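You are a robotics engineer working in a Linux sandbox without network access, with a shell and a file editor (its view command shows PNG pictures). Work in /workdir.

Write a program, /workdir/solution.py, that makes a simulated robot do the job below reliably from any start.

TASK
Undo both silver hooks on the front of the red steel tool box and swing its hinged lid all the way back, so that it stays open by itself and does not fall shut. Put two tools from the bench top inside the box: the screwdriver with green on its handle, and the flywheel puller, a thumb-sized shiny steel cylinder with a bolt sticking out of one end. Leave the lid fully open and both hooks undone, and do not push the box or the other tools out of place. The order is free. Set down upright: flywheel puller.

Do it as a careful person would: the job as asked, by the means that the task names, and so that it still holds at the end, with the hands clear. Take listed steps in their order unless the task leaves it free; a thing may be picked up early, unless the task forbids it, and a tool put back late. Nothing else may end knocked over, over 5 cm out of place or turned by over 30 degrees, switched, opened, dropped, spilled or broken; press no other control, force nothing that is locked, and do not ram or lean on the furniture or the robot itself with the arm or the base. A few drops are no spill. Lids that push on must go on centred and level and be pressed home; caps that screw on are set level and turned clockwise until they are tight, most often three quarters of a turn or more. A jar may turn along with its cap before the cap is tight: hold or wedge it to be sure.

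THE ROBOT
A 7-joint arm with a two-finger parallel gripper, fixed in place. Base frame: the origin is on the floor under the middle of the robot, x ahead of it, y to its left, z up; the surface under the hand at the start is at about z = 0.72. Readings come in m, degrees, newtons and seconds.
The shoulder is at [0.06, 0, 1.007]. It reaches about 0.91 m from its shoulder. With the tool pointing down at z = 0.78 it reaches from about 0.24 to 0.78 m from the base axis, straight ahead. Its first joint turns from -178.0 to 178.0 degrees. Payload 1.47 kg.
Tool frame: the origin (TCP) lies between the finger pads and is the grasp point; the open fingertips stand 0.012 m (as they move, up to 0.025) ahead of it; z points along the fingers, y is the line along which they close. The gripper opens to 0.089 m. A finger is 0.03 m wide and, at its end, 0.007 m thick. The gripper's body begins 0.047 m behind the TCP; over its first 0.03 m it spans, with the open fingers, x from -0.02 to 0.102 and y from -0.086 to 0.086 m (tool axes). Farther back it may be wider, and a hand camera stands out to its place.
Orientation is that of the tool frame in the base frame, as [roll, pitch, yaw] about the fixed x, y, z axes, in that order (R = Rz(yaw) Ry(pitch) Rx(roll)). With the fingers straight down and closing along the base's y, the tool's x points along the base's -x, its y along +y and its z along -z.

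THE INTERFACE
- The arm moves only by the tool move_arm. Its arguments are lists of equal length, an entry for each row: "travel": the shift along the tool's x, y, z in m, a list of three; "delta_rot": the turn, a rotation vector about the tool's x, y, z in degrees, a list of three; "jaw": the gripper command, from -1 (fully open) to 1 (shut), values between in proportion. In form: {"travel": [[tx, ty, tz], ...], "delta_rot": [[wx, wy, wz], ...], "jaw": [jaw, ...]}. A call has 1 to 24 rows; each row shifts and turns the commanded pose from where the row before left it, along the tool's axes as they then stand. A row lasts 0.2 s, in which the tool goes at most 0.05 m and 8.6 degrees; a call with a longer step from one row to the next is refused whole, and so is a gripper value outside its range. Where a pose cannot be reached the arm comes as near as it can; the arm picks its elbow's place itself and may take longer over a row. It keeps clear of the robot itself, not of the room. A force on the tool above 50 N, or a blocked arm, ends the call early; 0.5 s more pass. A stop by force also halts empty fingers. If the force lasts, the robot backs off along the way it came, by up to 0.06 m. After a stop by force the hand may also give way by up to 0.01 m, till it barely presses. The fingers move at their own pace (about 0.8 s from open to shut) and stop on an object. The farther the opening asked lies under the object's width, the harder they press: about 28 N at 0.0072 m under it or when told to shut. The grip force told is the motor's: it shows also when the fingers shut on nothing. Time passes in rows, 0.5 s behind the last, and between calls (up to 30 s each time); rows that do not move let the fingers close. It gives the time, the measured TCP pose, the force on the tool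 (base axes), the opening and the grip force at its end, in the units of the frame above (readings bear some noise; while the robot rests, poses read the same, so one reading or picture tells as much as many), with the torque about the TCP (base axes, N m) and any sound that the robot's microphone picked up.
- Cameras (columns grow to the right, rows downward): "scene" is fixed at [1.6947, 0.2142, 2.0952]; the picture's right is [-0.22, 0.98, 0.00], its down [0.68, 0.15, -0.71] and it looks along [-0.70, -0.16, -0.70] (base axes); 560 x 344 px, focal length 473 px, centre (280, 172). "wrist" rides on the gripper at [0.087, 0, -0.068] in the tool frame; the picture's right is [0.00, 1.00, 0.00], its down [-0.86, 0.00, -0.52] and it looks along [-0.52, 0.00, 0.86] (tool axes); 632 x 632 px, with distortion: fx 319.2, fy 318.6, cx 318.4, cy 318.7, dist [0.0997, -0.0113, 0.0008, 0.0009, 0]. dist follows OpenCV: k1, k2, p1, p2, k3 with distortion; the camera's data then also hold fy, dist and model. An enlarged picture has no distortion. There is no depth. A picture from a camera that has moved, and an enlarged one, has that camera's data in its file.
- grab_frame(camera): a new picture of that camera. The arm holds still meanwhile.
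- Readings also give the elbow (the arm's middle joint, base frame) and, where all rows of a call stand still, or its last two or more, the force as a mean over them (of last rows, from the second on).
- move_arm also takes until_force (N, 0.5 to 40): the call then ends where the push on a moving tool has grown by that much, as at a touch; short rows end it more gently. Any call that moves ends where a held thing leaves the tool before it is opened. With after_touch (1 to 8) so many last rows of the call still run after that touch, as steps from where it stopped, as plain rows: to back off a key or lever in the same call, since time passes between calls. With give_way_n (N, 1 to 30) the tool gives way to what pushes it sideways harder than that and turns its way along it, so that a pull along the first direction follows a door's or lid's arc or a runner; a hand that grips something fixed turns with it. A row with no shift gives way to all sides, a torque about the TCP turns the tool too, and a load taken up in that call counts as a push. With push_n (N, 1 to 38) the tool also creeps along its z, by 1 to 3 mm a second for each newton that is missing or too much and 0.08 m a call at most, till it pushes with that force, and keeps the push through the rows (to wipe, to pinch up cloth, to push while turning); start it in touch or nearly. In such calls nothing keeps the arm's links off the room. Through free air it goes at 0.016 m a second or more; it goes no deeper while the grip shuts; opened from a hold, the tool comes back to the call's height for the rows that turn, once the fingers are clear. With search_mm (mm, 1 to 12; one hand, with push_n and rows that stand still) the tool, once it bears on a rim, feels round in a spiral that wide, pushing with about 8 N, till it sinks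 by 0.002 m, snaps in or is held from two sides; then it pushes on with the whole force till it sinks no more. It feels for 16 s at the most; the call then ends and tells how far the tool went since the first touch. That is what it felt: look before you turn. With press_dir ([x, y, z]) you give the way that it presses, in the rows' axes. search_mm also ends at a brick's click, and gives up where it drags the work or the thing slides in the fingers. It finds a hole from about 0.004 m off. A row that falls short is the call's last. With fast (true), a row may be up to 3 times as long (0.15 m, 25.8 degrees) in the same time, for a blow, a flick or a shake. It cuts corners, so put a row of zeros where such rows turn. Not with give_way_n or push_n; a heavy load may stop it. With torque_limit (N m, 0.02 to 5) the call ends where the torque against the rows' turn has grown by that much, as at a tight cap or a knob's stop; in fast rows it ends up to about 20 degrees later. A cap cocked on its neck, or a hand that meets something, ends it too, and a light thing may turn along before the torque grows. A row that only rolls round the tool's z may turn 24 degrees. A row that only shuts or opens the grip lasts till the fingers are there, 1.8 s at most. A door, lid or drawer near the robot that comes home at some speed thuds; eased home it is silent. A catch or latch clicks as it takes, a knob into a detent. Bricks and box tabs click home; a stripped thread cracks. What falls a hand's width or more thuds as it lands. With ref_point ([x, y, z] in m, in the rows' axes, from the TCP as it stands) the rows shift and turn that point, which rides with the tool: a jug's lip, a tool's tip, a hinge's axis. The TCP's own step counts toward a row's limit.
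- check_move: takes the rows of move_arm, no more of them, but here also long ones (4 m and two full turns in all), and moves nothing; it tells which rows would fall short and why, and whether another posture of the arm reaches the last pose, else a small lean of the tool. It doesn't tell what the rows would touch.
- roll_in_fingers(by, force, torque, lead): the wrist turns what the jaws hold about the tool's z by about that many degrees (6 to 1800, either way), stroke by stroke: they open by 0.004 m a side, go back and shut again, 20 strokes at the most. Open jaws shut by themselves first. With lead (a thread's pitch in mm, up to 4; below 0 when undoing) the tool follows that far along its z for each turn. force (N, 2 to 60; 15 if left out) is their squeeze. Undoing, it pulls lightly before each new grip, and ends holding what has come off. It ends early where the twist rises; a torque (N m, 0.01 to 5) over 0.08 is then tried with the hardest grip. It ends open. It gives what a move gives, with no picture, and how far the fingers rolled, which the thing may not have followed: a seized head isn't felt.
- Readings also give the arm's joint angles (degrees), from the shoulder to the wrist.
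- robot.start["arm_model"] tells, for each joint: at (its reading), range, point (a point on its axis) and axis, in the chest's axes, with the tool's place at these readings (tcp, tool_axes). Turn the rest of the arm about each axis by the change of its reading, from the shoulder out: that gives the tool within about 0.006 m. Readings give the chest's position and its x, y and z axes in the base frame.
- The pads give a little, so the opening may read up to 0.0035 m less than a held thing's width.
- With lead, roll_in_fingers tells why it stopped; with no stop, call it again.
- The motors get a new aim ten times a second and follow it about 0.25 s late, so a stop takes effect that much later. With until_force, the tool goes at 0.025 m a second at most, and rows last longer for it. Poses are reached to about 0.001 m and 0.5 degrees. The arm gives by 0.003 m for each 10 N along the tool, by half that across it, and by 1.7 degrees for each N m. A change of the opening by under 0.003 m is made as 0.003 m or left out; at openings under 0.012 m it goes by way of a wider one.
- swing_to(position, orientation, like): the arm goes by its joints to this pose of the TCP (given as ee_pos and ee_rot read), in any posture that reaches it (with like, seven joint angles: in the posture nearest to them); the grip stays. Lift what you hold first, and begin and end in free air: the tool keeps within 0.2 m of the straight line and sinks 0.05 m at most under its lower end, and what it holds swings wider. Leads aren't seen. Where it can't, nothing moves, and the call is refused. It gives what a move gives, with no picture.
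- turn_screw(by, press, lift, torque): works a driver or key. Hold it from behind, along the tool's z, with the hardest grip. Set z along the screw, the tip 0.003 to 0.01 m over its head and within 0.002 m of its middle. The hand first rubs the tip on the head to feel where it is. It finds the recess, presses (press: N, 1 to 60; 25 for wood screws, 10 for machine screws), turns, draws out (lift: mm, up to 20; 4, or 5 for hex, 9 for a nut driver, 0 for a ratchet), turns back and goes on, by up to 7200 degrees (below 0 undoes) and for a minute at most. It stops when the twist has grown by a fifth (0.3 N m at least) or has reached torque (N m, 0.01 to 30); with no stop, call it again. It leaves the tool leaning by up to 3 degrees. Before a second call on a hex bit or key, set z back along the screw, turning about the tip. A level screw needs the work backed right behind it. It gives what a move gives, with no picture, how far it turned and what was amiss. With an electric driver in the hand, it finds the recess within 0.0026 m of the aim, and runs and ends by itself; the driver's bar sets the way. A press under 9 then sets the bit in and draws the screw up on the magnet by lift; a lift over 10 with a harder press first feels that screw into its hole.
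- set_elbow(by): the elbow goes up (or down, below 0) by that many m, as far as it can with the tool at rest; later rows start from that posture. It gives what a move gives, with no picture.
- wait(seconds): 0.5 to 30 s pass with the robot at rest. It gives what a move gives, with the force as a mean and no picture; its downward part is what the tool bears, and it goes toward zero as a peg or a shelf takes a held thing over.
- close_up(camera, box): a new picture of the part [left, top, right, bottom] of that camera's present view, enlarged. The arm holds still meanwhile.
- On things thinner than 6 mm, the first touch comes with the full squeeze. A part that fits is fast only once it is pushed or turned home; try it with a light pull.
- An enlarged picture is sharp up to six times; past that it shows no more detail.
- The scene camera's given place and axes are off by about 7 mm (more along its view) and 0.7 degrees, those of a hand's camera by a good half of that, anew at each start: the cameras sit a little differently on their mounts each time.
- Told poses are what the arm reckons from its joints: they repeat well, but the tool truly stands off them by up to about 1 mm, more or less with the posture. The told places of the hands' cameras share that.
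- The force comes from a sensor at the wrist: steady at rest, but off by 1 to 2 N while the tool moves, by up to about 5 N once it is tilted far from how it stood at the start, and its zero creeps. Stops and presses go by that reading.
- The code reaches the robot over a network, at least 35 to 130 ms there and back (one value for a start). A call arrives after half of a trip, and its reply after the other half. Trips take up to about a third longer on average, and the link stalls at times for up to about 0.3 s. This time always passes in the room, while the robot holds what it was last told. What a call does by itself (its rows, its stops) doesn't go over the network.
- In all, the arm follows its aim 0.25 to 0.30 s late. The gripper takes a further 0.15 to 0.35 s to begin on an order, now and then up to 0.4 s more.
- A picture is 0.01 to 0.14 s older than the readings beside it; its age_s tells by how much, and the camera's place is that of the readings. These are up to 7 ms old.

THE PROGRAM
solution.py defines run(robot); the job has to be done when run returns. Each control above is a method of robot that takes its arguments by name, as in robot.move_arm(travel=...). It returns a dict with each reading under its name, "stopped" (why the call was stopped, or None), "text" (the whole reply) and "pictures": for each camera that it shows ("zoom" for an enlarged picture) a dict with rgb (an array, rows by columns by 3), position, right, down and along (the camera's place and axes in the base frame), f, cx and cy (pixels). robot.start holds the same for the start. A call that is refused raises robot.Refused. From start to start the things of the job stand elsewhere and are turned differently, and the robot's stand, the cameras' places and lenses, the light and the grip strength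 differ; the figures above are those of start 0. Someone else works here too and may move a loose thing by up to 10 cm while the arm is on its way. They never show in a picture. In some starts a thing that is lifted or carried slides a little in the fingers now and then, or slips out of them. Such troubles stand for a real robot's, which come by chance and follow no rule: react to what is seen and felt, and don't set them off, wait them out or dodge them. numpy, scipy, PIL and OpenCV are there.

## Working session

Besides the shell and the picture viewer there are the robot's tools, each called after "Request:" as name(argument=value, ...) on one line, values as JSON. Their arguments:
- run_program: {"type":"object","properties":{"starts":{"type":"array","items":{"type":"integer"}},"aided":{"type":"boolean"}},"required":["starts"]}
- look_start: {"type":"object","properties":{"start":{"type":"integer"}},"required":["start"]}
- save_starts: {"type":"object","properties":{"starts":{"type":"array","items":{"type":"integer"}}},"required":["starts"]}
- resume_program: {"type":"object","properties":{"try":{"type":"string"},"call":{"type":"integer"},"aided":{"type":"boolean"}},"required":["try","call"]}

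Start 0 reads:
time: 0.0
ee_pos: [0.3912, 0.0068, 1.1267]
ee_rot: [180.0, 0.0, 179.9]
ft_force: [0.0, 0.0, 0.0]
wrist_torque: [0.0, 0.0, 0.0]
width: 0.0887
grasp_force: 0.1
joint angles: [-77.4, -50.4, 43.7, 113.4, 33.4, 104.8, 143.7]
elbow: [0.0522, 0.204, 1.2231]
chest position: [-0.0001, -0.0001, 1.007]
chest axes: [[1.0, -0.0004, 0.0], [0.0004, 1.0, 0.0], [0.0, 0.0, 1.0]]
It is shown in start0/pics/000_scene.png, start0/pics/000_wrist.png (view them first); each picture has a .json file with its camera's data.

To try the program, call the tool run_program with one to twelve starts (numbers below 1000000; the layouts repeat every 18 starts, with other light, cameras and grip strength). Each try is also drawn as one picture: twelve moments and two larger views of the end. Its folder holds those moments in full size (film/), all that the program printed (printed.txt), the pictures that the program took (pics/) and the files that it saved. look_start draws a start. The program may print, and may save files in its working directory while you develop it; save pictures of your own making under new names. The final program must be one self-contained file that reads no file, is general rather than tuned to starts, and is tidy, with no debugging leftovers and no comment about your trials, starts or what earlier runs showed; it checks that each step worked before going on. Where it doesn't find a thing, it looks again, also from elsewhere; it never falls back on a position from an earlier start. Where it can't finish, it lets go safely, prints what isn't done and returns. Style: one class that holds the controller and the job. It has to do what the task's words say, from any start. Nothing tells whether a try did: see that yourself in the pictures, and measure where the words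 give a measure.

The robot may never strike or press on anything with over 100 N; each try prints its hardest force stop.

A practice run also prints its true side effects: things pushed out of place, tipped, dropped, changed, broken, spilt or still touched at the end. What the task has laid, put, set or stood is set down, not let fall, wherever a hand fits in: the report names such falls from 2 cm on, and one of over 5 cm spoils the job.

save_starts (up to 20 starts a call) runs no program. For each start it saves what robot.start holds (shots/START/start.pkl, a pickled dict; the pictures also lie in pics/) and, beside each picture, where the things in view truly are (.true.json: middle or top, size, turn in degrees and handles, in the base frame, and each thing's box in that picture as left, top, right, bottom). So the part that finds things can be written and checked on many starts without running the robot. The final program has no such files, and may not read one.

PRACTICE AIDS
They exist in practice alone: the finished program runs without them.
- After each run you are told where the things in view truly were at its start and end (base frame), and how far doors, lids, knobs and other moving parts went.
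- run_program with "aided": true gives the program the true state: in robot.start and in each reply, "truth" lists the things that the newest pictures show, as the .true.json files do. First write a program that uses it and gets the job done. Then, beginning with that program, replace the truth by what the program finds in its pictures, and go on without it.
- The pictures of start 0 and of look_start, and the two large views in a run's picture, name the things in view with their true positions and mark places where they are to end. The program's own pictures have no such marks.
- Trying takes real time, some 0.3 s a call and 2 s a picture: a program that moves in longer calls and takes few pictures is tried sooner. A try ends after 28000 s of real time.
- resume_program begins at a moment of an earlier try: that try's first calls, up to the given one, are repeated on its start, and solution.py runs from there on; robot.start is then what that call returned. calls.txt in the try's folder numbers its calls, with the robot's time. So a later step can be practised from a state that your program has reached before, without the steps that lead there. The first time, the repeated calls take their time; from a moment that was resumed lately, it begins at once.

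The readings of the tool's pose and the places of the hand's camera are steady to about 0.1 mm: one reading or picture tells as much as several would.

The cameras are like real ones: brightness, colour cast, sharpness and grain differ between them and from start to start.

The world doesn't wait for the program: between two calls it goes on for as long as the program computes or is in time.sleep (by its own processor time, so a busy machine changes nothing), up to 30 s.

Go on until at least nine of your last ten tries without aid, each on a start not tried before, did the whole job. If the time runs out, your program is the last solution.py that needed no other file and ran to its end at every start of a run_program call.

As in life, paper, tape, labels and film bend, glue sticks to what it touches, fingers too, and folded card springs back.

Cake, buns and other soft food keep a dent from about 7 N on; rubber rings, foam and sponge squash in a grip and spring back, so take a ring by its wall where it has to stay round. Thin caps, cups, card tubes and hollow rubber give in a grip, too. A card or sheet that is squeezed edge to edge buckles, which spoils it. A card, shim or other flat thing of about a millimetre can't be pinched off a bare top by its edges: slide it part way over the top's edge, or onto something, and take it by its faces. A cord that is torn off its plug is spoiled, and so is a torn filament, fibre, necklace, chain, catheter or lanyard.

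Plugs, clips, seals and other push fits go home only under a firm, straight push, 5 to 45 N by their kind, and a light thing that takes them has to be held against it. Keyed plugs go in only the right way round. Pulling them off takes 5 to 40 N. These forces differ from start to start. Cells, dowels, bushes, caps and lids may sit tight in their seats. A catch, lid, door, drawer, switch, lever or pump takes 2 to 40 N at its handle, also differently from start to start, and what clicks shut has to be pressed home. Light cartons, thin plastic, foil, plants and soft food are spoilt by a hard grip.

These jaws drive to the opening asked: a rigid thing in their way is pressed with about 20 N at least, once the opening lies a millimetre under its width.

```bash
cd /workdir; ls -laR . | head -50; cat start0/pics/*.json; nproc; free -g; python3 -V; pip list 2>/dev/null
```

```text
.:
total 16
drwxr-xr-x  4 agent agent 4096 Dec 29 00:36 .
drwxr-xr-x 22 root  root  4096 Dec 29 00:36 ..
drwxr-xr-x  2 agent agent 4096 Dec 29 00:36 pics
drwxr-xr-x  3 agent agent 4096 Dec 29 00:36 start0

./pics:
total 8
drwxr-xr-x 2 agent agent 4096 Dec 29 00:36 .
drwxr-xr-x 4 agent agent 4096 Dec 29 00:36 ..

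./start0:
total 12
drwxr-xr-x 3 agent agent 4096 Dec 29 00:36 .
drwxr-xr-x 4 agent agent 4096 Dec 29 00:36 ..
drwxr-xr-x 2 agent agent 4096 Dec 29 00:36 pics

./start0/pics:
total 896
drwxr-xr-x 2 agent agent   4096 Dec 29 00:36 .
drwxr-xr-x 3 agent agent   4096 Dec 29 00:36 ..
-rw-r--r-- 1 agent agent    198 Jan  1  1970 000_scene.json
-rw-r--r-- 1 agent agent 321055 Jan  1  1970 000_scene.png
-rw-r--r-- 1 agent agent    273 Jan  1  1970 000_wrist.json
-rw-r--r-- 1 agent agent 574702 Jan  1  1970 000_wrist.png
{"position": [1.6947, 0.2142, 2.0952], "right": [-0.2206, 0.9754, 0.0], "down": [0.6821, 0.1543, -0.7148], "along": [-0.6972, -0.1577, -0.6993], "f": 472.6, "cx": 280.0, "cy": 172.0, "age_s": 0.013}{"position": [0.3055, 0.0071, 1.1951], "right": [0.0023, 1.0, -0.0003], "down": [0.855, -0.0017, 0.5188], "along": [0.5188, -0.0015, -0.855], "f": 319.2, "cx": 318.4, "cy": 318.7, "fy": 318.6, "dist": [0.0997, -0.0113, 0.0008, 0.0009, 0], "model": "radial", "age_s": 0.033}2
               total        used        free      shared  buff/cache   available
Mem:               3           0           3           0           0           3
Swap:              0           0           0
Python 3.13.15
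```

View /workdir/start0/pics/000_scene.png

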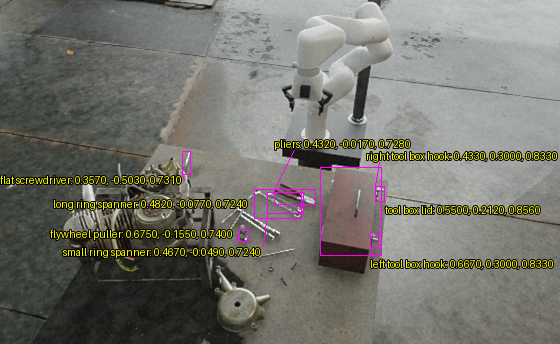

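View /workdir/start0/pics/000_wrist.png

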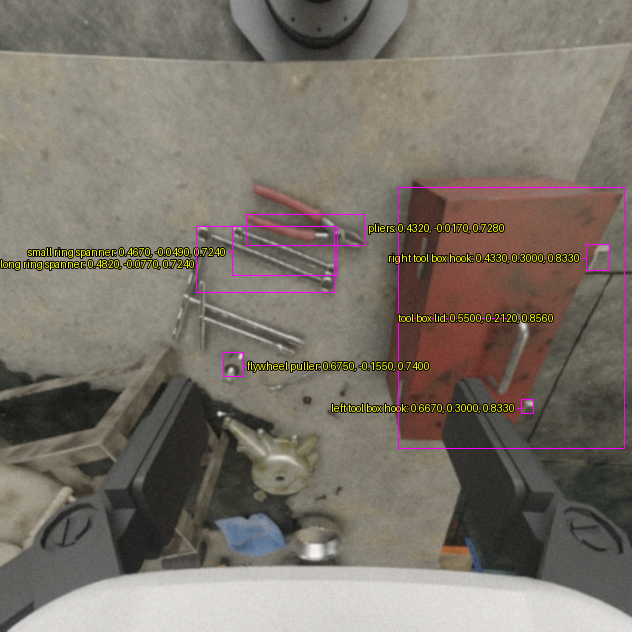

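Request:
save_starts(starts=[0,1,2,3,4,5,6,7,8,9,10,11,12,13,14,15,16,17])

```text
shots/0: start.pkl, pics/000_scene.true.json, pics/000_wrist.true.json
shots/1: start.pkl, pics/000_scene.true.json, pics/000_wrist.true.json
shots/2: start.pkl, pics/000_scene.true.json, pics/000_wrist.true.json
shots/3: start.pkl, pics/000_scene.true.json, pics/000_wrist.true.json
shots/4: start.pkl, pics/000_scene.true.json, pics/000_wrist.true.json
shots/5: start.pkl, pics/000_scene.true.json, pics/000_wrist.true.json
shots/6: start.pkl, pics/000_scene.true.json, pics/000_wrist.true.json
shots/7: start.pkl, pics/000_scene.true.json, pics/000_wrist.true.json
shots/8: start.pkl, pics/000_scene.true.json, pics/000_wrist.true.json
shots/9: start.pkl, pics/000_scene.true.json, pics/000_wrist.true.json
shots/10: start.pkl, pics/000_scene.true.json, pics/000_wrist.true.json
shots/11: start.pkl, pics/000_scene.true.json, pics/000_wrist.true.json
shots/12: start.pkl, pics/000_scene.true.json, pics/000_wrist.true.json
shots/13: start.pkl, pics/000_scene.true.json, pics/000_wrist.true.json
shots/14: start.pkl, pics/000_scene.true.json, pics/000_wrist.true.json
shots/15: start.pkl, pics/000_scene.true.json, pics/000_wrist.true.json
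shots/16: start.pkl, pics/000_scene.true.json, pics/000_wrist.true.json
shots/17: start.pkl, pics/000_scene.true.json, pics/000_wrist.true.json
```

Request:
look_start(start=1)

```text
time: 0.0
ee_pos: [0.3906, 0.0148, 1.1762]
ee_rot: [-179.9, 0.0, 179.8]
ft_force: [0.0, 0.0, 0.0]
wrist_torque: [0.0, 0.0, 0.0]
width: 0.0887
grasp_force: 0.1
joint angles: [-78.2, -45.8, 42.6, 103.1, 31.2, 110.8, 146.8]
elbow: [0.057, 0.1861, 1.2388]
chest position: [0.0, 0.0001, 1.0071]
chest axes: [[1.0, -0.0004, 0.0], [0.0004, 1.0, 0.0], [0.0, 0.0, 1.0]]
pictures: runs/002_start1/pics/000_scene.png, runs/002_start1/pics/000_wrist.png
```

```bash
cd /workdir; ls shots/0 shots/0/pics; cat shots/0/pics/000_scene.true.json; echo; cat shots/0/pics/000_wrist.true.json; python3 -c "
import pickle
d=pickle.load(open('shots/0/start.pkl','rb'))
for k,v in d.items():
    if k=='pictures':
        for c,p in v.items():
            print(c,{a:(b if a!='rgb' else b.shape) for a,b in p.items()})
    else: print(k,repr(v))
"; python3 -c "import cv2,scipy,numpy,PIL;print(cv2.__version__,scipy.__version__,numpy.__version__,PIL.__version__)"; python3 -c "import matplotlib; print(matplotlib.__version__)"
```

```text
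shots/0:
pics
start.pkl

shots/0/pics:
000_scene.json
000_scene.png
000_scene.true.json
000_wrist.json
000_wrist.png
000_wrist.true.json
{"time_s": 0.0, "things": [{"name": "left tool box hook", "centre": [0.667, 0.3, 0.833], "moves": "turns", "axis": [0.0, 1.0, 0.0], "pivot": [0.66, 0.296, 0.794], "now": 0.0, "shut_open": [0.0, 90.0], "box": [370, 232, 378, 247]}, {"name": "right tool box hook", "centre": [0.433, 0.3, 0.833], "moves": "turns", "axis": [0.0, -1.0, 0.0], "pivot": [0.44, 0.296, 0.794], "now": 0.0, "shut_open": [0.0, 90.0], "box": [375, 186, 384, 201]}, {"name": "tool box lid", "centre": [0.55, 0.212, 0.856], "handles": [[0.55, 0.23, 0.891]], "moves": "turns", "axis": [1.0, 0.0, 0.0], "pivot": [0.55, 0.127, 0.829], "now": -0.0, "shut_open": [0.0, 100.0], "box": [320, 167, 381, 255]}, {"name": "flywheel puller", "centre": [0.675, -0.155, 0.74], "size": [0.031, 0.027, 0.041], "yaw": 180.0, "tilt": 0, "foot_top_z": [0.72, 0.761], "box": [239, 229, 248, 241]}, {"name": "flat screwdriver", "centre": [0.357, -0.503, 0.731], "size": [0.184, 0.024, 0.022], "yaw": -168.0, "tilt": 0, "foot_top_z": [0.72, 0.742], "handles": [[0.407, -0.492, 0.73]], "box": [182, 151, 190, 174]}, {"name": "pliers", "centre": [0.432, -0.017, 0.728], "size": [0.173, 0.04, 0.016], "yaw": 70.0, "tilt": 1, "foot_top_z": [0.718, 0.737], "handles": [[0.411, -0.052, 0.727]], "box": [274, 189, 315, 204]}, {"name": "small ring spanner", "centre": [0.467, -0.049, 0.724], "size": [0.167, 0.018, 0.008], "yaw": 67.0, "tilt": 0, "foot_top_z": [0.72, 0.728], "box": [267, 192, 303, 213]}, {"name": "long ring spanner", "centre": [0.482, -0.077, 0.724], "size": [0.224, 0.026, 0.008], "yaw": 66.0, "tilt": 0, "foot_top_z": [0.72, 0.728], "box": [254, 189, 301, 218]}]}
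{"time_s": 0.0, "things": [{"name": "left tool box hook", "centre": [0.667, 0.3, 0.833], "moves": "turns", "axis": [0.0, 1.0, 0.0], "pivot": [0.66, 0.296, 0.794], "now": 0.0, "shut_open": [0.0, 90.0], "box": [521, 399, 533, 413]}, {"name": "right tool box hook", "centre": [0.433, 0.3, 0.833], "moves": "turns", "axis": [0.0, -1.0, 0.0], "pivot": [0.44, 0.296, 0.794], "now": 0.0, "shut_open": [0.0, 90.0], "box": [586, 244, 609, 270]}, {"name": "tool box lid", "centre": [0.55, 0.212, 0.856], "handles": [[0.55, 0.23, 0.891]], "moves": "turns", "axis": [1.0, 0.0, 0.0], "pivot": [0.55, 0.127, 0.829], "now": -0.0, "shut_open": [0.0, 100.0], "box": [398, 187, 624, 448]}, {"name": "flywheel puller", "centre": [0.675, -0.155, 0.74], "size": [0.031, 0.027, 0.041], "yaw": 180.0, "tilt": 0, "foot_top_z": [0.72, 0.761], "box": [223, 352, 243, 376]}, {"name": "flat screwdriver", "centre": [0.357, -0.503, 0.731], "size": [0.184, 0.024, 0.022], "yaw": -168.0, "tilt": 0, "foot_top_z": [0.72, 0.742], "handles": [[0.407, -0.492, 0.73]]}, {"name": "pliers", "centre": [0.432, -0.017, 0.728], "size": [0.173, 0.04, 0.016], "yaw": 70.0, "tilt": 1, "foot_top_z": [0.718, 0.737], "handles": [[0.411, -0.052, 0.727]], "box": [246, 214, 364, 245]}, {"name": "small ring spanner", "centre": [0.467, -0.049, 0.724], "size": [0.167, 0.018, 0.008], "yaw": 67.0, "tilt": 0, "foot_top_z": [0.72, 0.728], "box": [232, 226, 337, 275]}, {"name": "long ring spanner", "centre": [0.482, -0.077, 0.724], "size": [0.224, 0.026, 0.008], "yaw": 66.0, "tilt": 0, "foot_top_z": [0.72, 0.728], "box": [196, 226, 334, 292]}]}stopped None
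text 'time: 0.0\nee_pos: [0.3912, 0.0068, 1.1267]\nee_rot: [180.0, 0.0, 179.9]\nft_force: [0.0, 0.0, 0.0]\nwrist_torque: [0.0, 0.0, 0.0]\nwidth: 0.0887\ngrasp_force: 0.1\njoint angles: [-77.4, -50.4, 43.7, 113.4, 33.4, 104.8, 143.7]\nelbow: [0.0522, 0.204, 1.2231]\nchest position: [-0.0001, -0.0001, 1.007]\nchest axes: [[1.0, -0.0004, 0.0], [0.0004, 1.0, 0.0], [0.0, 0.0, 1.0]]'
time 0.0
ee_pos [0.3912, 0.0068, 1.1267]
ee_rot [180.0, 0.0, 179.9]
ft_force [0.0, 0.0, 0.0]
wrist_torque [0.0, 0.0, 0.0]
width 0.0887
grasp_force 0.1
joint angles [-77.4, -50.4, 43.7, 113.4, 33.4, 104.8, 143.7]
elbow [0.0522, 0.204, 1.2231]
chest position [-0.0001, -0.0001, 1.007]
chest axes [[1.0, -0.0004, 0.0], [0.0004, 1.0, 0.0], [0.0, 0.0, 1.0]]
scene {'position': array([1.6947, 0.2142, 2.0952]), 'right': array([-0.2206,  0.9754,  0.    ]), 'down': array([ 0.6821,  0.1543, -0.7148]), 'along': array([-0.6972, -0.1577, -0.6993]), 'f': 472.6, 'cx': 280.0, 'cy': 172.0, 'age_s': 0.013, 'rgb': (344, 560, 3)}
wrist {'position': array([0.3055, 0.0071, 1.1951]), 'right': array([ 2.3e-03,  1.0e+00, -3.0e-04]), 'down': array([ 0.855 , -0.0017,  0.5188]), 'along': array([ 0.5188, -0.0015, -0.855 ]), 'f': 319.2, 'cx': 318.4, 'cy': 318.7, 'fy': 318.6, 'dist': array([ 0.0997, -0.0113,  0.0008,  0.0009,  0.    ]), 'model': 'radial', 'age_s': 0.033, 'rgb': (632, 632, 3)}
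arm_model {'at': [-77.43, -50.35, 43.73, 113.44, 33.42, 104.83, 143.65], 'range': [[-175.0, 175.0], [-116.0, 118.0], [-175.0, 175.0], [-3.0, 181.0], [-175.0, 175.0], [-95.0, 178.0], [-175.0, 175.0]], 'point': [[0.06, 0.0, 0.0], [0.06, 0.0, 0.0], [0.0109, 0.2202, 0.187], [0.0516, 0.2045, 0.2162], [0.3299, 0.0522, 0.3666], [0.3299, 0.0522, 0.3666], [0.3912, 0.007, 0.2696]], 'axis': [[0.0, 0.0, 1.0], [0.976, 0.2177, 0.0], [-0.1676, 0.7515, 0.6381], [0.6092, 0.5878, -0.5323], [0.7778, -0.5738, 0.2566], [0.5936, 0.8048, 0.0001], [0.0007, -0.0003, -1.0]], 'slides': [False, False, False, False, False, False, False], 'tcp': [0.3913, 0.007, 0.1198], 'tool_axes': [[-1.0, 0.0011, -0.0007], [0.0011, 1.0, -0.0003], [0.0007, -0.0003, -1.0]]}
4.12.0 1.16.1 2.3.5 12.3.0Traceback (most recent call last):
  File "<string>", line 1, in <module>
    import matplotlib; print(matplotlib.__version__)
    ^^^^^^^^^^^^^^^^^
ModuleNotFoundError: No module named 'matplotlib'
```

View /workdir/runs/002_start1/pics/000_scene.png

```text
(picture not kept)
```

```bash
cd /workdir; cat > tab.py <<'E'
import json,pickle,numpy as np
from PIL import Image
for s in range(18):
    T={}
    for c in ('scene','wrist'):
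        for t in json.load(open(f'shots/{s}/pics/000_{c}.true.json'))['things']: T.setdefault(t['name'],t)
    d=pickle.load(open(f'shots/{s}/start.pkl','rb'))
    print(s,d['ee_pos'],d['chest position'],d['pictures']['scene']['position'],d['pictures']['scene']['f'],d['pictures']['wrist']['f'])
    for n,t in T.items():
        print('   ',n,t['centre'],t.get('yaw'),t.get('pivot',''),t.get('axis',''),t.get('size',''),t.get('tilt',''))
for c,(w,h),nx in (('scene',(560,344),3),('wrist',(632,632),3)):
  for part in range(2):
    im=Image.new('RGB',(w*3,h*3))
    for i in range(9):
        s=part*9+i
        d=pickle.load(open(f'shots/{s}/start.pkl','rb'))
        im.paste(Image.fromarray(d['pictures'][c]['rgb']).resize((w,h)),((i%3)*w,(i//3)*h))
    im.save(f'pics/m_{c}{part}.png')
E
python3 tab.py
```

```text
0 [0.3912, 0.0068, 1.1267] [-0.0001, -0.0001, 1.007] [1.6947 0.2142 2.0952] 472.6 319.2
    left tool box hook [0.667, 0.3, 0.833] None [0.66, 0.296, 0.794] [0.0, 1.0, 0.0]  
    right tool box hook [0.433, 0.3, 0.833] None [0.44, 0.296, 0.794] [0.0, -1.0, 0.0]  
    tool box lid [0.55, 0.212, 0.856] None [0.55, 0.127, 0.829] [1.0, 0.0, 0.0]  
    flywheel puller [0.675, -0.155, 0.74] 180.0   [0.031, 0.027, 0.041] 0
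    flat screwdriver [0.357, -0.503, 0.731] -168.0   [0.184, 0.024, 0.022] 0
    pliers [0.432, -0.017, 0.728] 70.0   [0.173, 0.04, 0.016] 1
    small ring spanner [0.467, -0.049, 0.724] 67.0   [0.167, 0.018, 0.008] 0
    long ring spanner [0.482, -0.077, 0.724] 66.0   [0.224, 0.026, 0.008] 0
1 [0.3906, 0.0148, 1.1762] [0.0, 0.0001, 1.0071] [1.0988 0.1931 1.582 ] 371.7 319.2
    left tool box hook [0.667, 0.25, 0.833] None [0.66, 0.246, 0.794] [0.0, 1.0, 0.0]  
    right tool box hook [0.433, 0.25, 0.833] None [0.44, 0.246, 0.794] [0.0, -1.0, 0.0]  
    tool box lid [0.55, 0.162, 0.856] None [0.55, 0.077, 0.829] [1.0, 0.0, 0.0]  
    flywheel puller [0.675, -0.205, 0.74] 180.0   [0.031, 0.027, 0.041] 0
    flat screwdriver [0.425, -0.533, 0.731] -140.0   [0.184, 0.024, 0.022] 0
2 [0.3883, 0.0509, 1.0972] [0.0, 0.0001, 1.0068] [0.4594 0.673  1.4099] 415.1 319.2
    left tool box hook [0.667, 0.2, 0.833] None [0.66, 0.196, 0.794] [0.0, 1.0, 0.0]  
    right tool box hook [0.433, 0.2, 0.833] None [0.44, 0.196, 0.794] [0.0, -1.0, 0.0]  
    tool box lid [0.55, 0.112, 0.856] None [0.55, 0.027, 0.829] [1.0, 0.0, 0.0]  
    flywheel puller [0.675, -0.255, 0.74] 180.0   [0.031, 0.027, 0.041] 0
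    flat screwdriver [0.357, -0.474, 0.731] -176.0   [0.184, 0.024, 0.022] 0
    steel tool box [0.55, 0.11, 0.775] 180.0   [0.36, 0.16, 0.11] 0
    pliers [0.432, -0.117, 0.728] 70.0   [0.173, 0.04, 0.016] 1
    small ring spanner [0.467, -0.149, 0.724] 67.0   [0.167, 0.018, 0.008] 0
    long ring spanner [0.482, -0.177, 0.724] 66.0   [0.224, 0.026, 0.008] 0
3 [0.2284, 0.3113, 1.1812] [-0.0001, 0.0002, 1.007] [0.4473 0.6553 1.5401] 384.2 319.2
    left tool box hook [0.667, 0.25, 0.833] None [0.66, 0.246, 0.794] [0.0, 1.0, 0.0]  
    right tool box hook [0.433, 0.25, 0.833] None [0.44, 0.246, 0.794] [0.0, -1.0, 0.0]  
    tool box lid [0.55, 0.162, 0.856] None [0.55, 0.077, 0.829] [1.0, 0.0, 0.0]  
    flywheel puller [0.675, -0.205, 0.74] 180.0   [0.031, 0.027, 0.041] 0
    flat screwdriver [0.401, -0.534, 0.731] -108.0   [0.184, 0.024, 0.022] 0
4 [0.2907, 0.3656, 1.1594] [0.0001, 0.0001, 1.0071] [0.5253 0.7019 1.5   ] 387.8 319.2
    left tool box hook [0.667, 0.3, 0.833] None [0.66, 0.296, 0.794] [0.0, 1.0, 0.0]  
    right tool box hook [0.433, 0.3, 0.833] None [0.44, 0.296, 0.794] [0.0, -1.0, 0.0]  
    tool box lid [0.55, 0.212, 0.856] None [0.55, 0.127, 0.829] [1.0, 0.0, 0.0]  
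    flywheel puller [0.675, -0.155, 0.74] 180.0   [0.031, 0.027, 0.041] 0
    flat screwdriver [0.507, -0.361, 0.731] 175.0   [0.184, 0.024, 0.022] 0
5 [0.3911, -0.0018, 1.1369] [0.0002, -0.0001, 1.0071] [1.4925 0.2724 2.2306] 472.6 319.2
    left tool box hook [0.667, 0.3, 0.833] None [0.66, 0.296, 0.794] [0.0, 1.0, 0.0]  
    right tool box hook [0.433, 0.3, 0.833] None [0.44, 0.296, 0.794] [0.0, -1.0, 0.0]  
    tool box lid [0.55, 0.212, 0.856] None [0.55, 0.127, 0.829] [1.0, 0.0, 0.0]  
    flywheel puller [0.675, -0.155, 0.74] 180.0   [0.031, 0.027, 0.041] 0
    flat screwdriver [0.4, -0.363, 0.731] -142.0   [0.184, 0.024, 0.022] 0
    pliers [0.432, -0.017, 0.728] 70.0   [0.173, 0.04, 0.016] 1
    small ring spanner [0.467, -0.049, 0.724] 67.0   [0.167, 0.018, 0.008] 0
    long ring spanner [0.482, -0.077, 0.724] 66.0   [0.224, 0.026, 0.008] 0
6 [0.3727, -0.1199, 1.1218] [-0.0001, -0.0001, 1.0071] [0.4687 0.6869 1.4296] 383.5 319.2
    left tool box hook [0.667, 0.25, 0.833] None [0.66, 0.246, 0.794] [0.0, 1.0, 0.0]  
    right tool box hook [0.433, 0.25, 0.833] None [0.44, 0.246, 0.794] [0.0, -1.0, 0.0]  
    tool box lid [0.55, 0.162, 0.856] None [0.55, 0.077, 0.829] [1.0, 0.0, 0.0]  
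    flywheel puller [0.675, -0.205, 0.74] 180.0   [0.031, 0.027, 0.041] 0
    flat screwdriver [0.478, -0.526, 0.731] -42.0   [0.184, 0.024, 0.022] 0
    pliers [0.432, -0.067, 0.728] 70.0   [0.173, 0.04, 0.016] 1
    small ring spanner [0.467, -0.099, 0.724] 67.0   [0.167, 0.018, 0.008] 0
    long ring spanner [0.482, -0.127, 0.724] 66.0   [0.224, 0.026, 0.008] 0
7 [0.3854, 0.0693, 1.0928] [-0.0, 0.0001, 1.007] [1.1165 0.7751 1.6004] 472.6 319.2
    left tool box hook [0.667, 0.25, 0.833] None [0.66, 0.246, 0.794] [0.0, 1.0, 0.0]  
    right tool box hook [0.433, 0.25, 0.833] None [0.44, 0.246, 0.794] [0.0, -1.0, 0.0]  
    tool box lid [0.55, 0.162, 0.856] None [0.55, 0.077, 0.829] [1.0, 0.0, 0.0]  
    flywheel puller [0.675, -0.205, 0.74] 180.0   [0.031, 0.027, 0.041] 0
    flat screwdriver [0.367, -0.561, 0.731] -77.0   [0.184, 0.024, 0.022] 0
    steel tool box [0.55, 0.16, 0.775] 180.0   [0.36, 0.16, 0.11] 0
    pliers [0.432, -0.067, 0.728] 70.0   [0.173, 0.04, 0.016] 1
    small ring spanner [0.467, -0.099, 0.724] 67.0   [0.167, 0.018, 0.008] 0
    long ring spanner [0.482, -0.127, 0.724] 66.0   [0.224, 0.026, 0.008] 0
8 [0.4307, 0.1806, 1.144] [-0.0001, 0.0001, 1.0068] [1.1194 0.1625 1.4983] 370.6 319.2
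    left tool box hook [0.667, 0.201, 0.833] None [0.66, 0.196, 0.794] [0.0, 1.0, 0.0]  
    right tool box hook [0.433, 0.201, 0.833] None [0.44, 0.196, 0.794] [0.0, -1.0, 0.0]  
    tool box lid [0.55, 0.112, 0.856] None [0.55, 0.027, 0.829] [1.0, 0.0, 0.0]  
    flywheel puller [0.675, -0.255, 0.74] 180.0   [0.031, 0.027, 0.041] 0
    flat screwdriver [0.363, -0.461, 0.731] 20.0   [0.184, 0.024, 0.022] 0
    steel tool box [0.55, 0.11, 0.775] -180.0   [0.36, 0.16, 0.11] 0
9 [0.3582, -0.293, 1.114] [-0.0001, -0.0, 1.0069] [0.2462 0.4352 1.6567] 366.1 319.2
    left tool box hook [0.667, 0.2, 0.833] None [0.66, 0.196, 0.794] [0.0, 1.0, 0.0]  
    right tool box hook [0.433, 0.2, 0.833] None [0.44, 0.196, 0.794] [0.0, -1.0, 0.0]  
    tool box lid [0.55, 0.112, 0.856] None [0.55, 0.027, 0.829] [1.0, 0.0, 0.0]  
    flywheel puller [0.675, -0.255, 0.74] 180.0   [0.031, 0.027, 0.041] 0
    flat screwdriver [0.475, -0.502, 0.731] -41.0   [0.184, 0.024, 0.022] 0
    long ring spanner [0.482, -0.177, 0.724] 66.0   [0.224, 0.026, 0.008] 0
    pliers [0.432, -0.117, 0.728] 70.0   [0.173, 0.04, 0.016] 1
    small ring spanner [0.467, -0.149, 0.724] 67.0   [0.167, 0.018, 0.008] 0
    long t-spanner [0.592, -0.225, 0.727] 155.0   [0.183, 0.214, 0.018] 1
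10 [0.4715, -0.0745, 1.0852] [0.0001, -0.0, 1.0071] [0.6714 0.6126 1.4976] 335.6 319.2
    left tool box hook [0.667, 0.25, 0.833] None [0.66, 0.246, 0.794] [0.0, 1.0, 0.0]  
    right tool box hook [0.433, 0.25, 0.833] None [0.44, 0.246, 0.794] [0.0, -1.0, 0.0]  
    tool box lid [0.55, 0.162, 0.856] None [0.55, 0.077, 0.829] [1.0, 0.0, 0.0]  
    flywheel puller [0.675, -0.205, 0.74] 180.0   [0.031, 0.027, 0.041] 0
    flat screwdriver [0.472, -0.519, 0.731] 154.0   [0.184, 0.024, 0.022] 0
    pliers [0.432, -0.067, 0.728] 70.0   [0.173, 0.04, 0.016] 1
    small ring spanner [0.467, -0.099, 0.724] 67.0   [0.167, 0.018, 0.008] 0
    long ring spanner [0.482, -0.127, 0.724] 66.0   [0.224, 0.026, 0.008] 0
    puller bolt [0.675, -0.205, 0.779] None [0.675, -0.205, 0.778] [0.0, 0.0, -1.0]  
    long t-spanner [0.592, -0.175, 0.727] 155.0   [0.183, 0.214, 0.018] 1
    short t-spanner [0.614, -0.182, 0.73] 153.0   [0.144, 0.192, 0.015] 6
    puller spindle [0.675, -0.205, 0.756] None  [0.0, 0.0, -1.0]  
    steel tool box [0.55, 0.16, 0.775] 180.0   [0.36, 0.16, 0.11] 0
    bent holding rod [0.706, -0.089, 0.723] 118.0   [0.154, 0.046, 0.01] 0
    oil plug bolt [0.809, -0.356, 1.036] 180.0   [0.02, 0.02, 0.022] 0
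11 [0.448, -0.2182, 1.1778] [-0.0, -0.0001, 1.007] [0.2788 0.4247 1.7358] 353.0 319.2
    left tool box hook [0.667, 0.25, 0.833] None [0.66, 0.246, 0.794] [0.0, 1.0, 0.0]  
    right tool box hook [0.433, 0.25, 0.833] None [0.44, 0.246, 0.794] [0.0, -1.0, 0.0]  
    tool box lid [0.55, 0.162, 0.856] None [0.55, 0.077, 0.829] [1.0, 0.0, 0.0]  
    flywheel puller [0.675, -0.205, 0.74] 180.0   [0.031, 0.027, 0.041] 0
    flat screwdriver [0.372, -0.541, 0.731] 1.0   [0.184, 0.024, 0.022] 0
    oil plug bolt [0.809, -0.356, 1.036] 180.0   [0.02, 0.02, 0.022] 0
    chain sprocket [0.767, -0.46, 1.05] 180.0   [0.061, 0.058, 0.008] 0
12 [0.2984, 0.2164, 1.1659] [-0.0001, -0.0001, 1.0072] [0.7956 0.8589 1.6994] 472.6 319.2
    left tool box hook [0.717, 0.2, 0.833] None [0.71, 0.196, 0.794] [0.0, 1.0, 0.0]  
    right tool box hook [0.483, 0.2, 0.833] None [0.49, 0.196, 0.794] [0.0, -1.0, 0.0]  
    tool box lid [0.6, 0.112, 0.856] None [0.6, 0.027, 0.829] [1.0, 0.0, 0.0]  
    flywheel puller [0.725, -0.255, 0.74] 180.0   [0.031, 0.027, 0.041] 0
    flat screwdriver [0.385, -0.437, 0.731] -94.0   [0.184, 0.024, 0.022] 0
13 [0.3859, 0.2553, 1.1615] [0.0001, -0.0, 1.0071] [-0.0859  0.5364  1.3914] 463.0 319.2
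    left tool box hook [0.667, 0.251, 0.833] None [0.66, 0.246, 0.794] [0.0, 1.0, 0.0]  
    right tool box hook [0.433, 0.251, 0.833] None [0.44, 0.246, 0.794] [0.0, -1.0, 0.0]  
    tool box lid [0.55, 0.162, 0.856] None [0.55, 0.077, 0.829] [1.0, 0.0, 0.0]  
    flywheel puller [0.675, -0.205, 0.74] 180.0   [0.031, 0.027, 0.041] 0
    flat screwdriver [0.479, -0.355, 0.731] 176.0   [0.184, 0.024, 0.022] 0
14 [0.3862, -0.0627, 1.1646] [-0.0, 0.0002, 1.0069] [0.1585 1.0654 2.1321] 472.6 319.2
    left tool box hook [0.667, 0.2, 0.833] None [0.66, 0.196, 0.794] [0.0, 1.0, 0.0]  
    right tool box hook [0.433, 0.2, 0.833] None [0.44, 0.196, 0.794] [0.0, -1.0, 0.0]  
    tool box lid [0.55, 0.112, 0.856] None [0.55, 0.027, 0.829] [1.0, 0.0, 0.0]  
    flywheel puller [0.675, -0.255, 0.74] 180.0   [0.031, 0.027, 0.041] 0
    flat screwdriver [0.312, -0.427, 0.731] 85.0   [0.184, 0.024, 0.022] 0
    pliers [0.432, -0.117, 0.728] 70.0   [0.173, 0.04, 0.016] 1
15 [0.4081, -0.1242, 1.1443] [-0.0, 0.0, 1.007] [0.289  0.501  1.7032] 406.8 319.2
    left tool box hook [0.667, 0.25, 0.833] None [0.66, 0.246, 0.794] [0.0, 1.0, 0.0]  
    right tool box hook [0.433, 0.25, 0.833] None [0.44, 0.246, 0.794] [0.0, -1.0, 0.0]  
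    tool box lid [0.55, 0.162, 0.856] None [0.55, 0.077, 0.829] [1.0, 0.0, 0.0]  
    flywheel puller [0.675, -0.205, 0.74] 180.0   [0.031, 0.027, 0.041] 0
    flat screwdriver [0.304, -0.494, 0.731] -49.0   [0.184, 0.024, 0.022] 0
    pliers [0.432, -0.067, 0.728] 70.0   [0.173, 0.04, 0.016] 1
    small ring spanner [0.467, -0.099, 0.724] 67.0   [0.167, 0.018, 0.008] 0
    long ring spanner [0.482, -0.127, 0.724] 66.0   [0.224, 0.026, 0.008] 0
16 [0.4719, 0.2498, 1.1327] [-0.0001, -0.0, 1.0071] [1.2716 0.1061 1.854 ] 472.6 319.2
    left tool box hook [0.667, 0.2, 0.833] None [0.66, 0.196, 0.794] [0.0, 1.0, 0.0]  
    right tool box hook [0.433, 0.2, 0.833] None [0.44, 0.196, 0.794] [0.0, -1.0, 0.0]  
    tool box lid [0.55, 0.112, 0.856] None [0.55, 0.027, 0.829] [1.0, 0.0, 0.0]  
    flywheel puller [0.675, -0.255, 0.74] 180.0   [0.031, 0.027, 0.041] 0
    flat screwdriver [0.324, -0.366, 0.731] -44.0   [0.184, 0.024, 0.022] 0
    steel tool box [0.55, 0.11, 0.775] 180.0   [0.36, 0.16, 0.11] 0
17 [0.3899, -0.0364, 1.1468] [-0.0001, 0.0, 1.007] [1.442  0.4564 2.2308] 472.6 319.2
    left tool box hook [0.667, 0.3, 0.833] None [0.66, 0.296, 0.794] [0.0, 1.0, 0.0]  
    right tool box hook [0.433, 0.3, 0.833] None [0.44, 0.296, 0.794] [0.0, -1.0, 0.0]  
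    tool box lid [0.55, 0.212, 0.856] None [0.55, 0.127, 0.829] [1.0, 0.0, 0.0]  
    flywheel puller [0.675, -0.155, 0.74] 180.0   [0.031, 0.027, 0.041] 0
    flat screwdriver [0.509, -0.447, 0.731] -36.0   [0.184, 0.024, 0.022] 0
    pliers [0.432, -0.017, 0.728] 70.0   [0.173, 0.04, 0.016] 1
    small ring spanner [0.467, -0.049, 0.724] 67.0   [0.167, 0.018, 0.008] 0
    long ring spanner [0.482, -0.077, 0.724] 66.0   [0.224, 0.026, 0.008] 0
```

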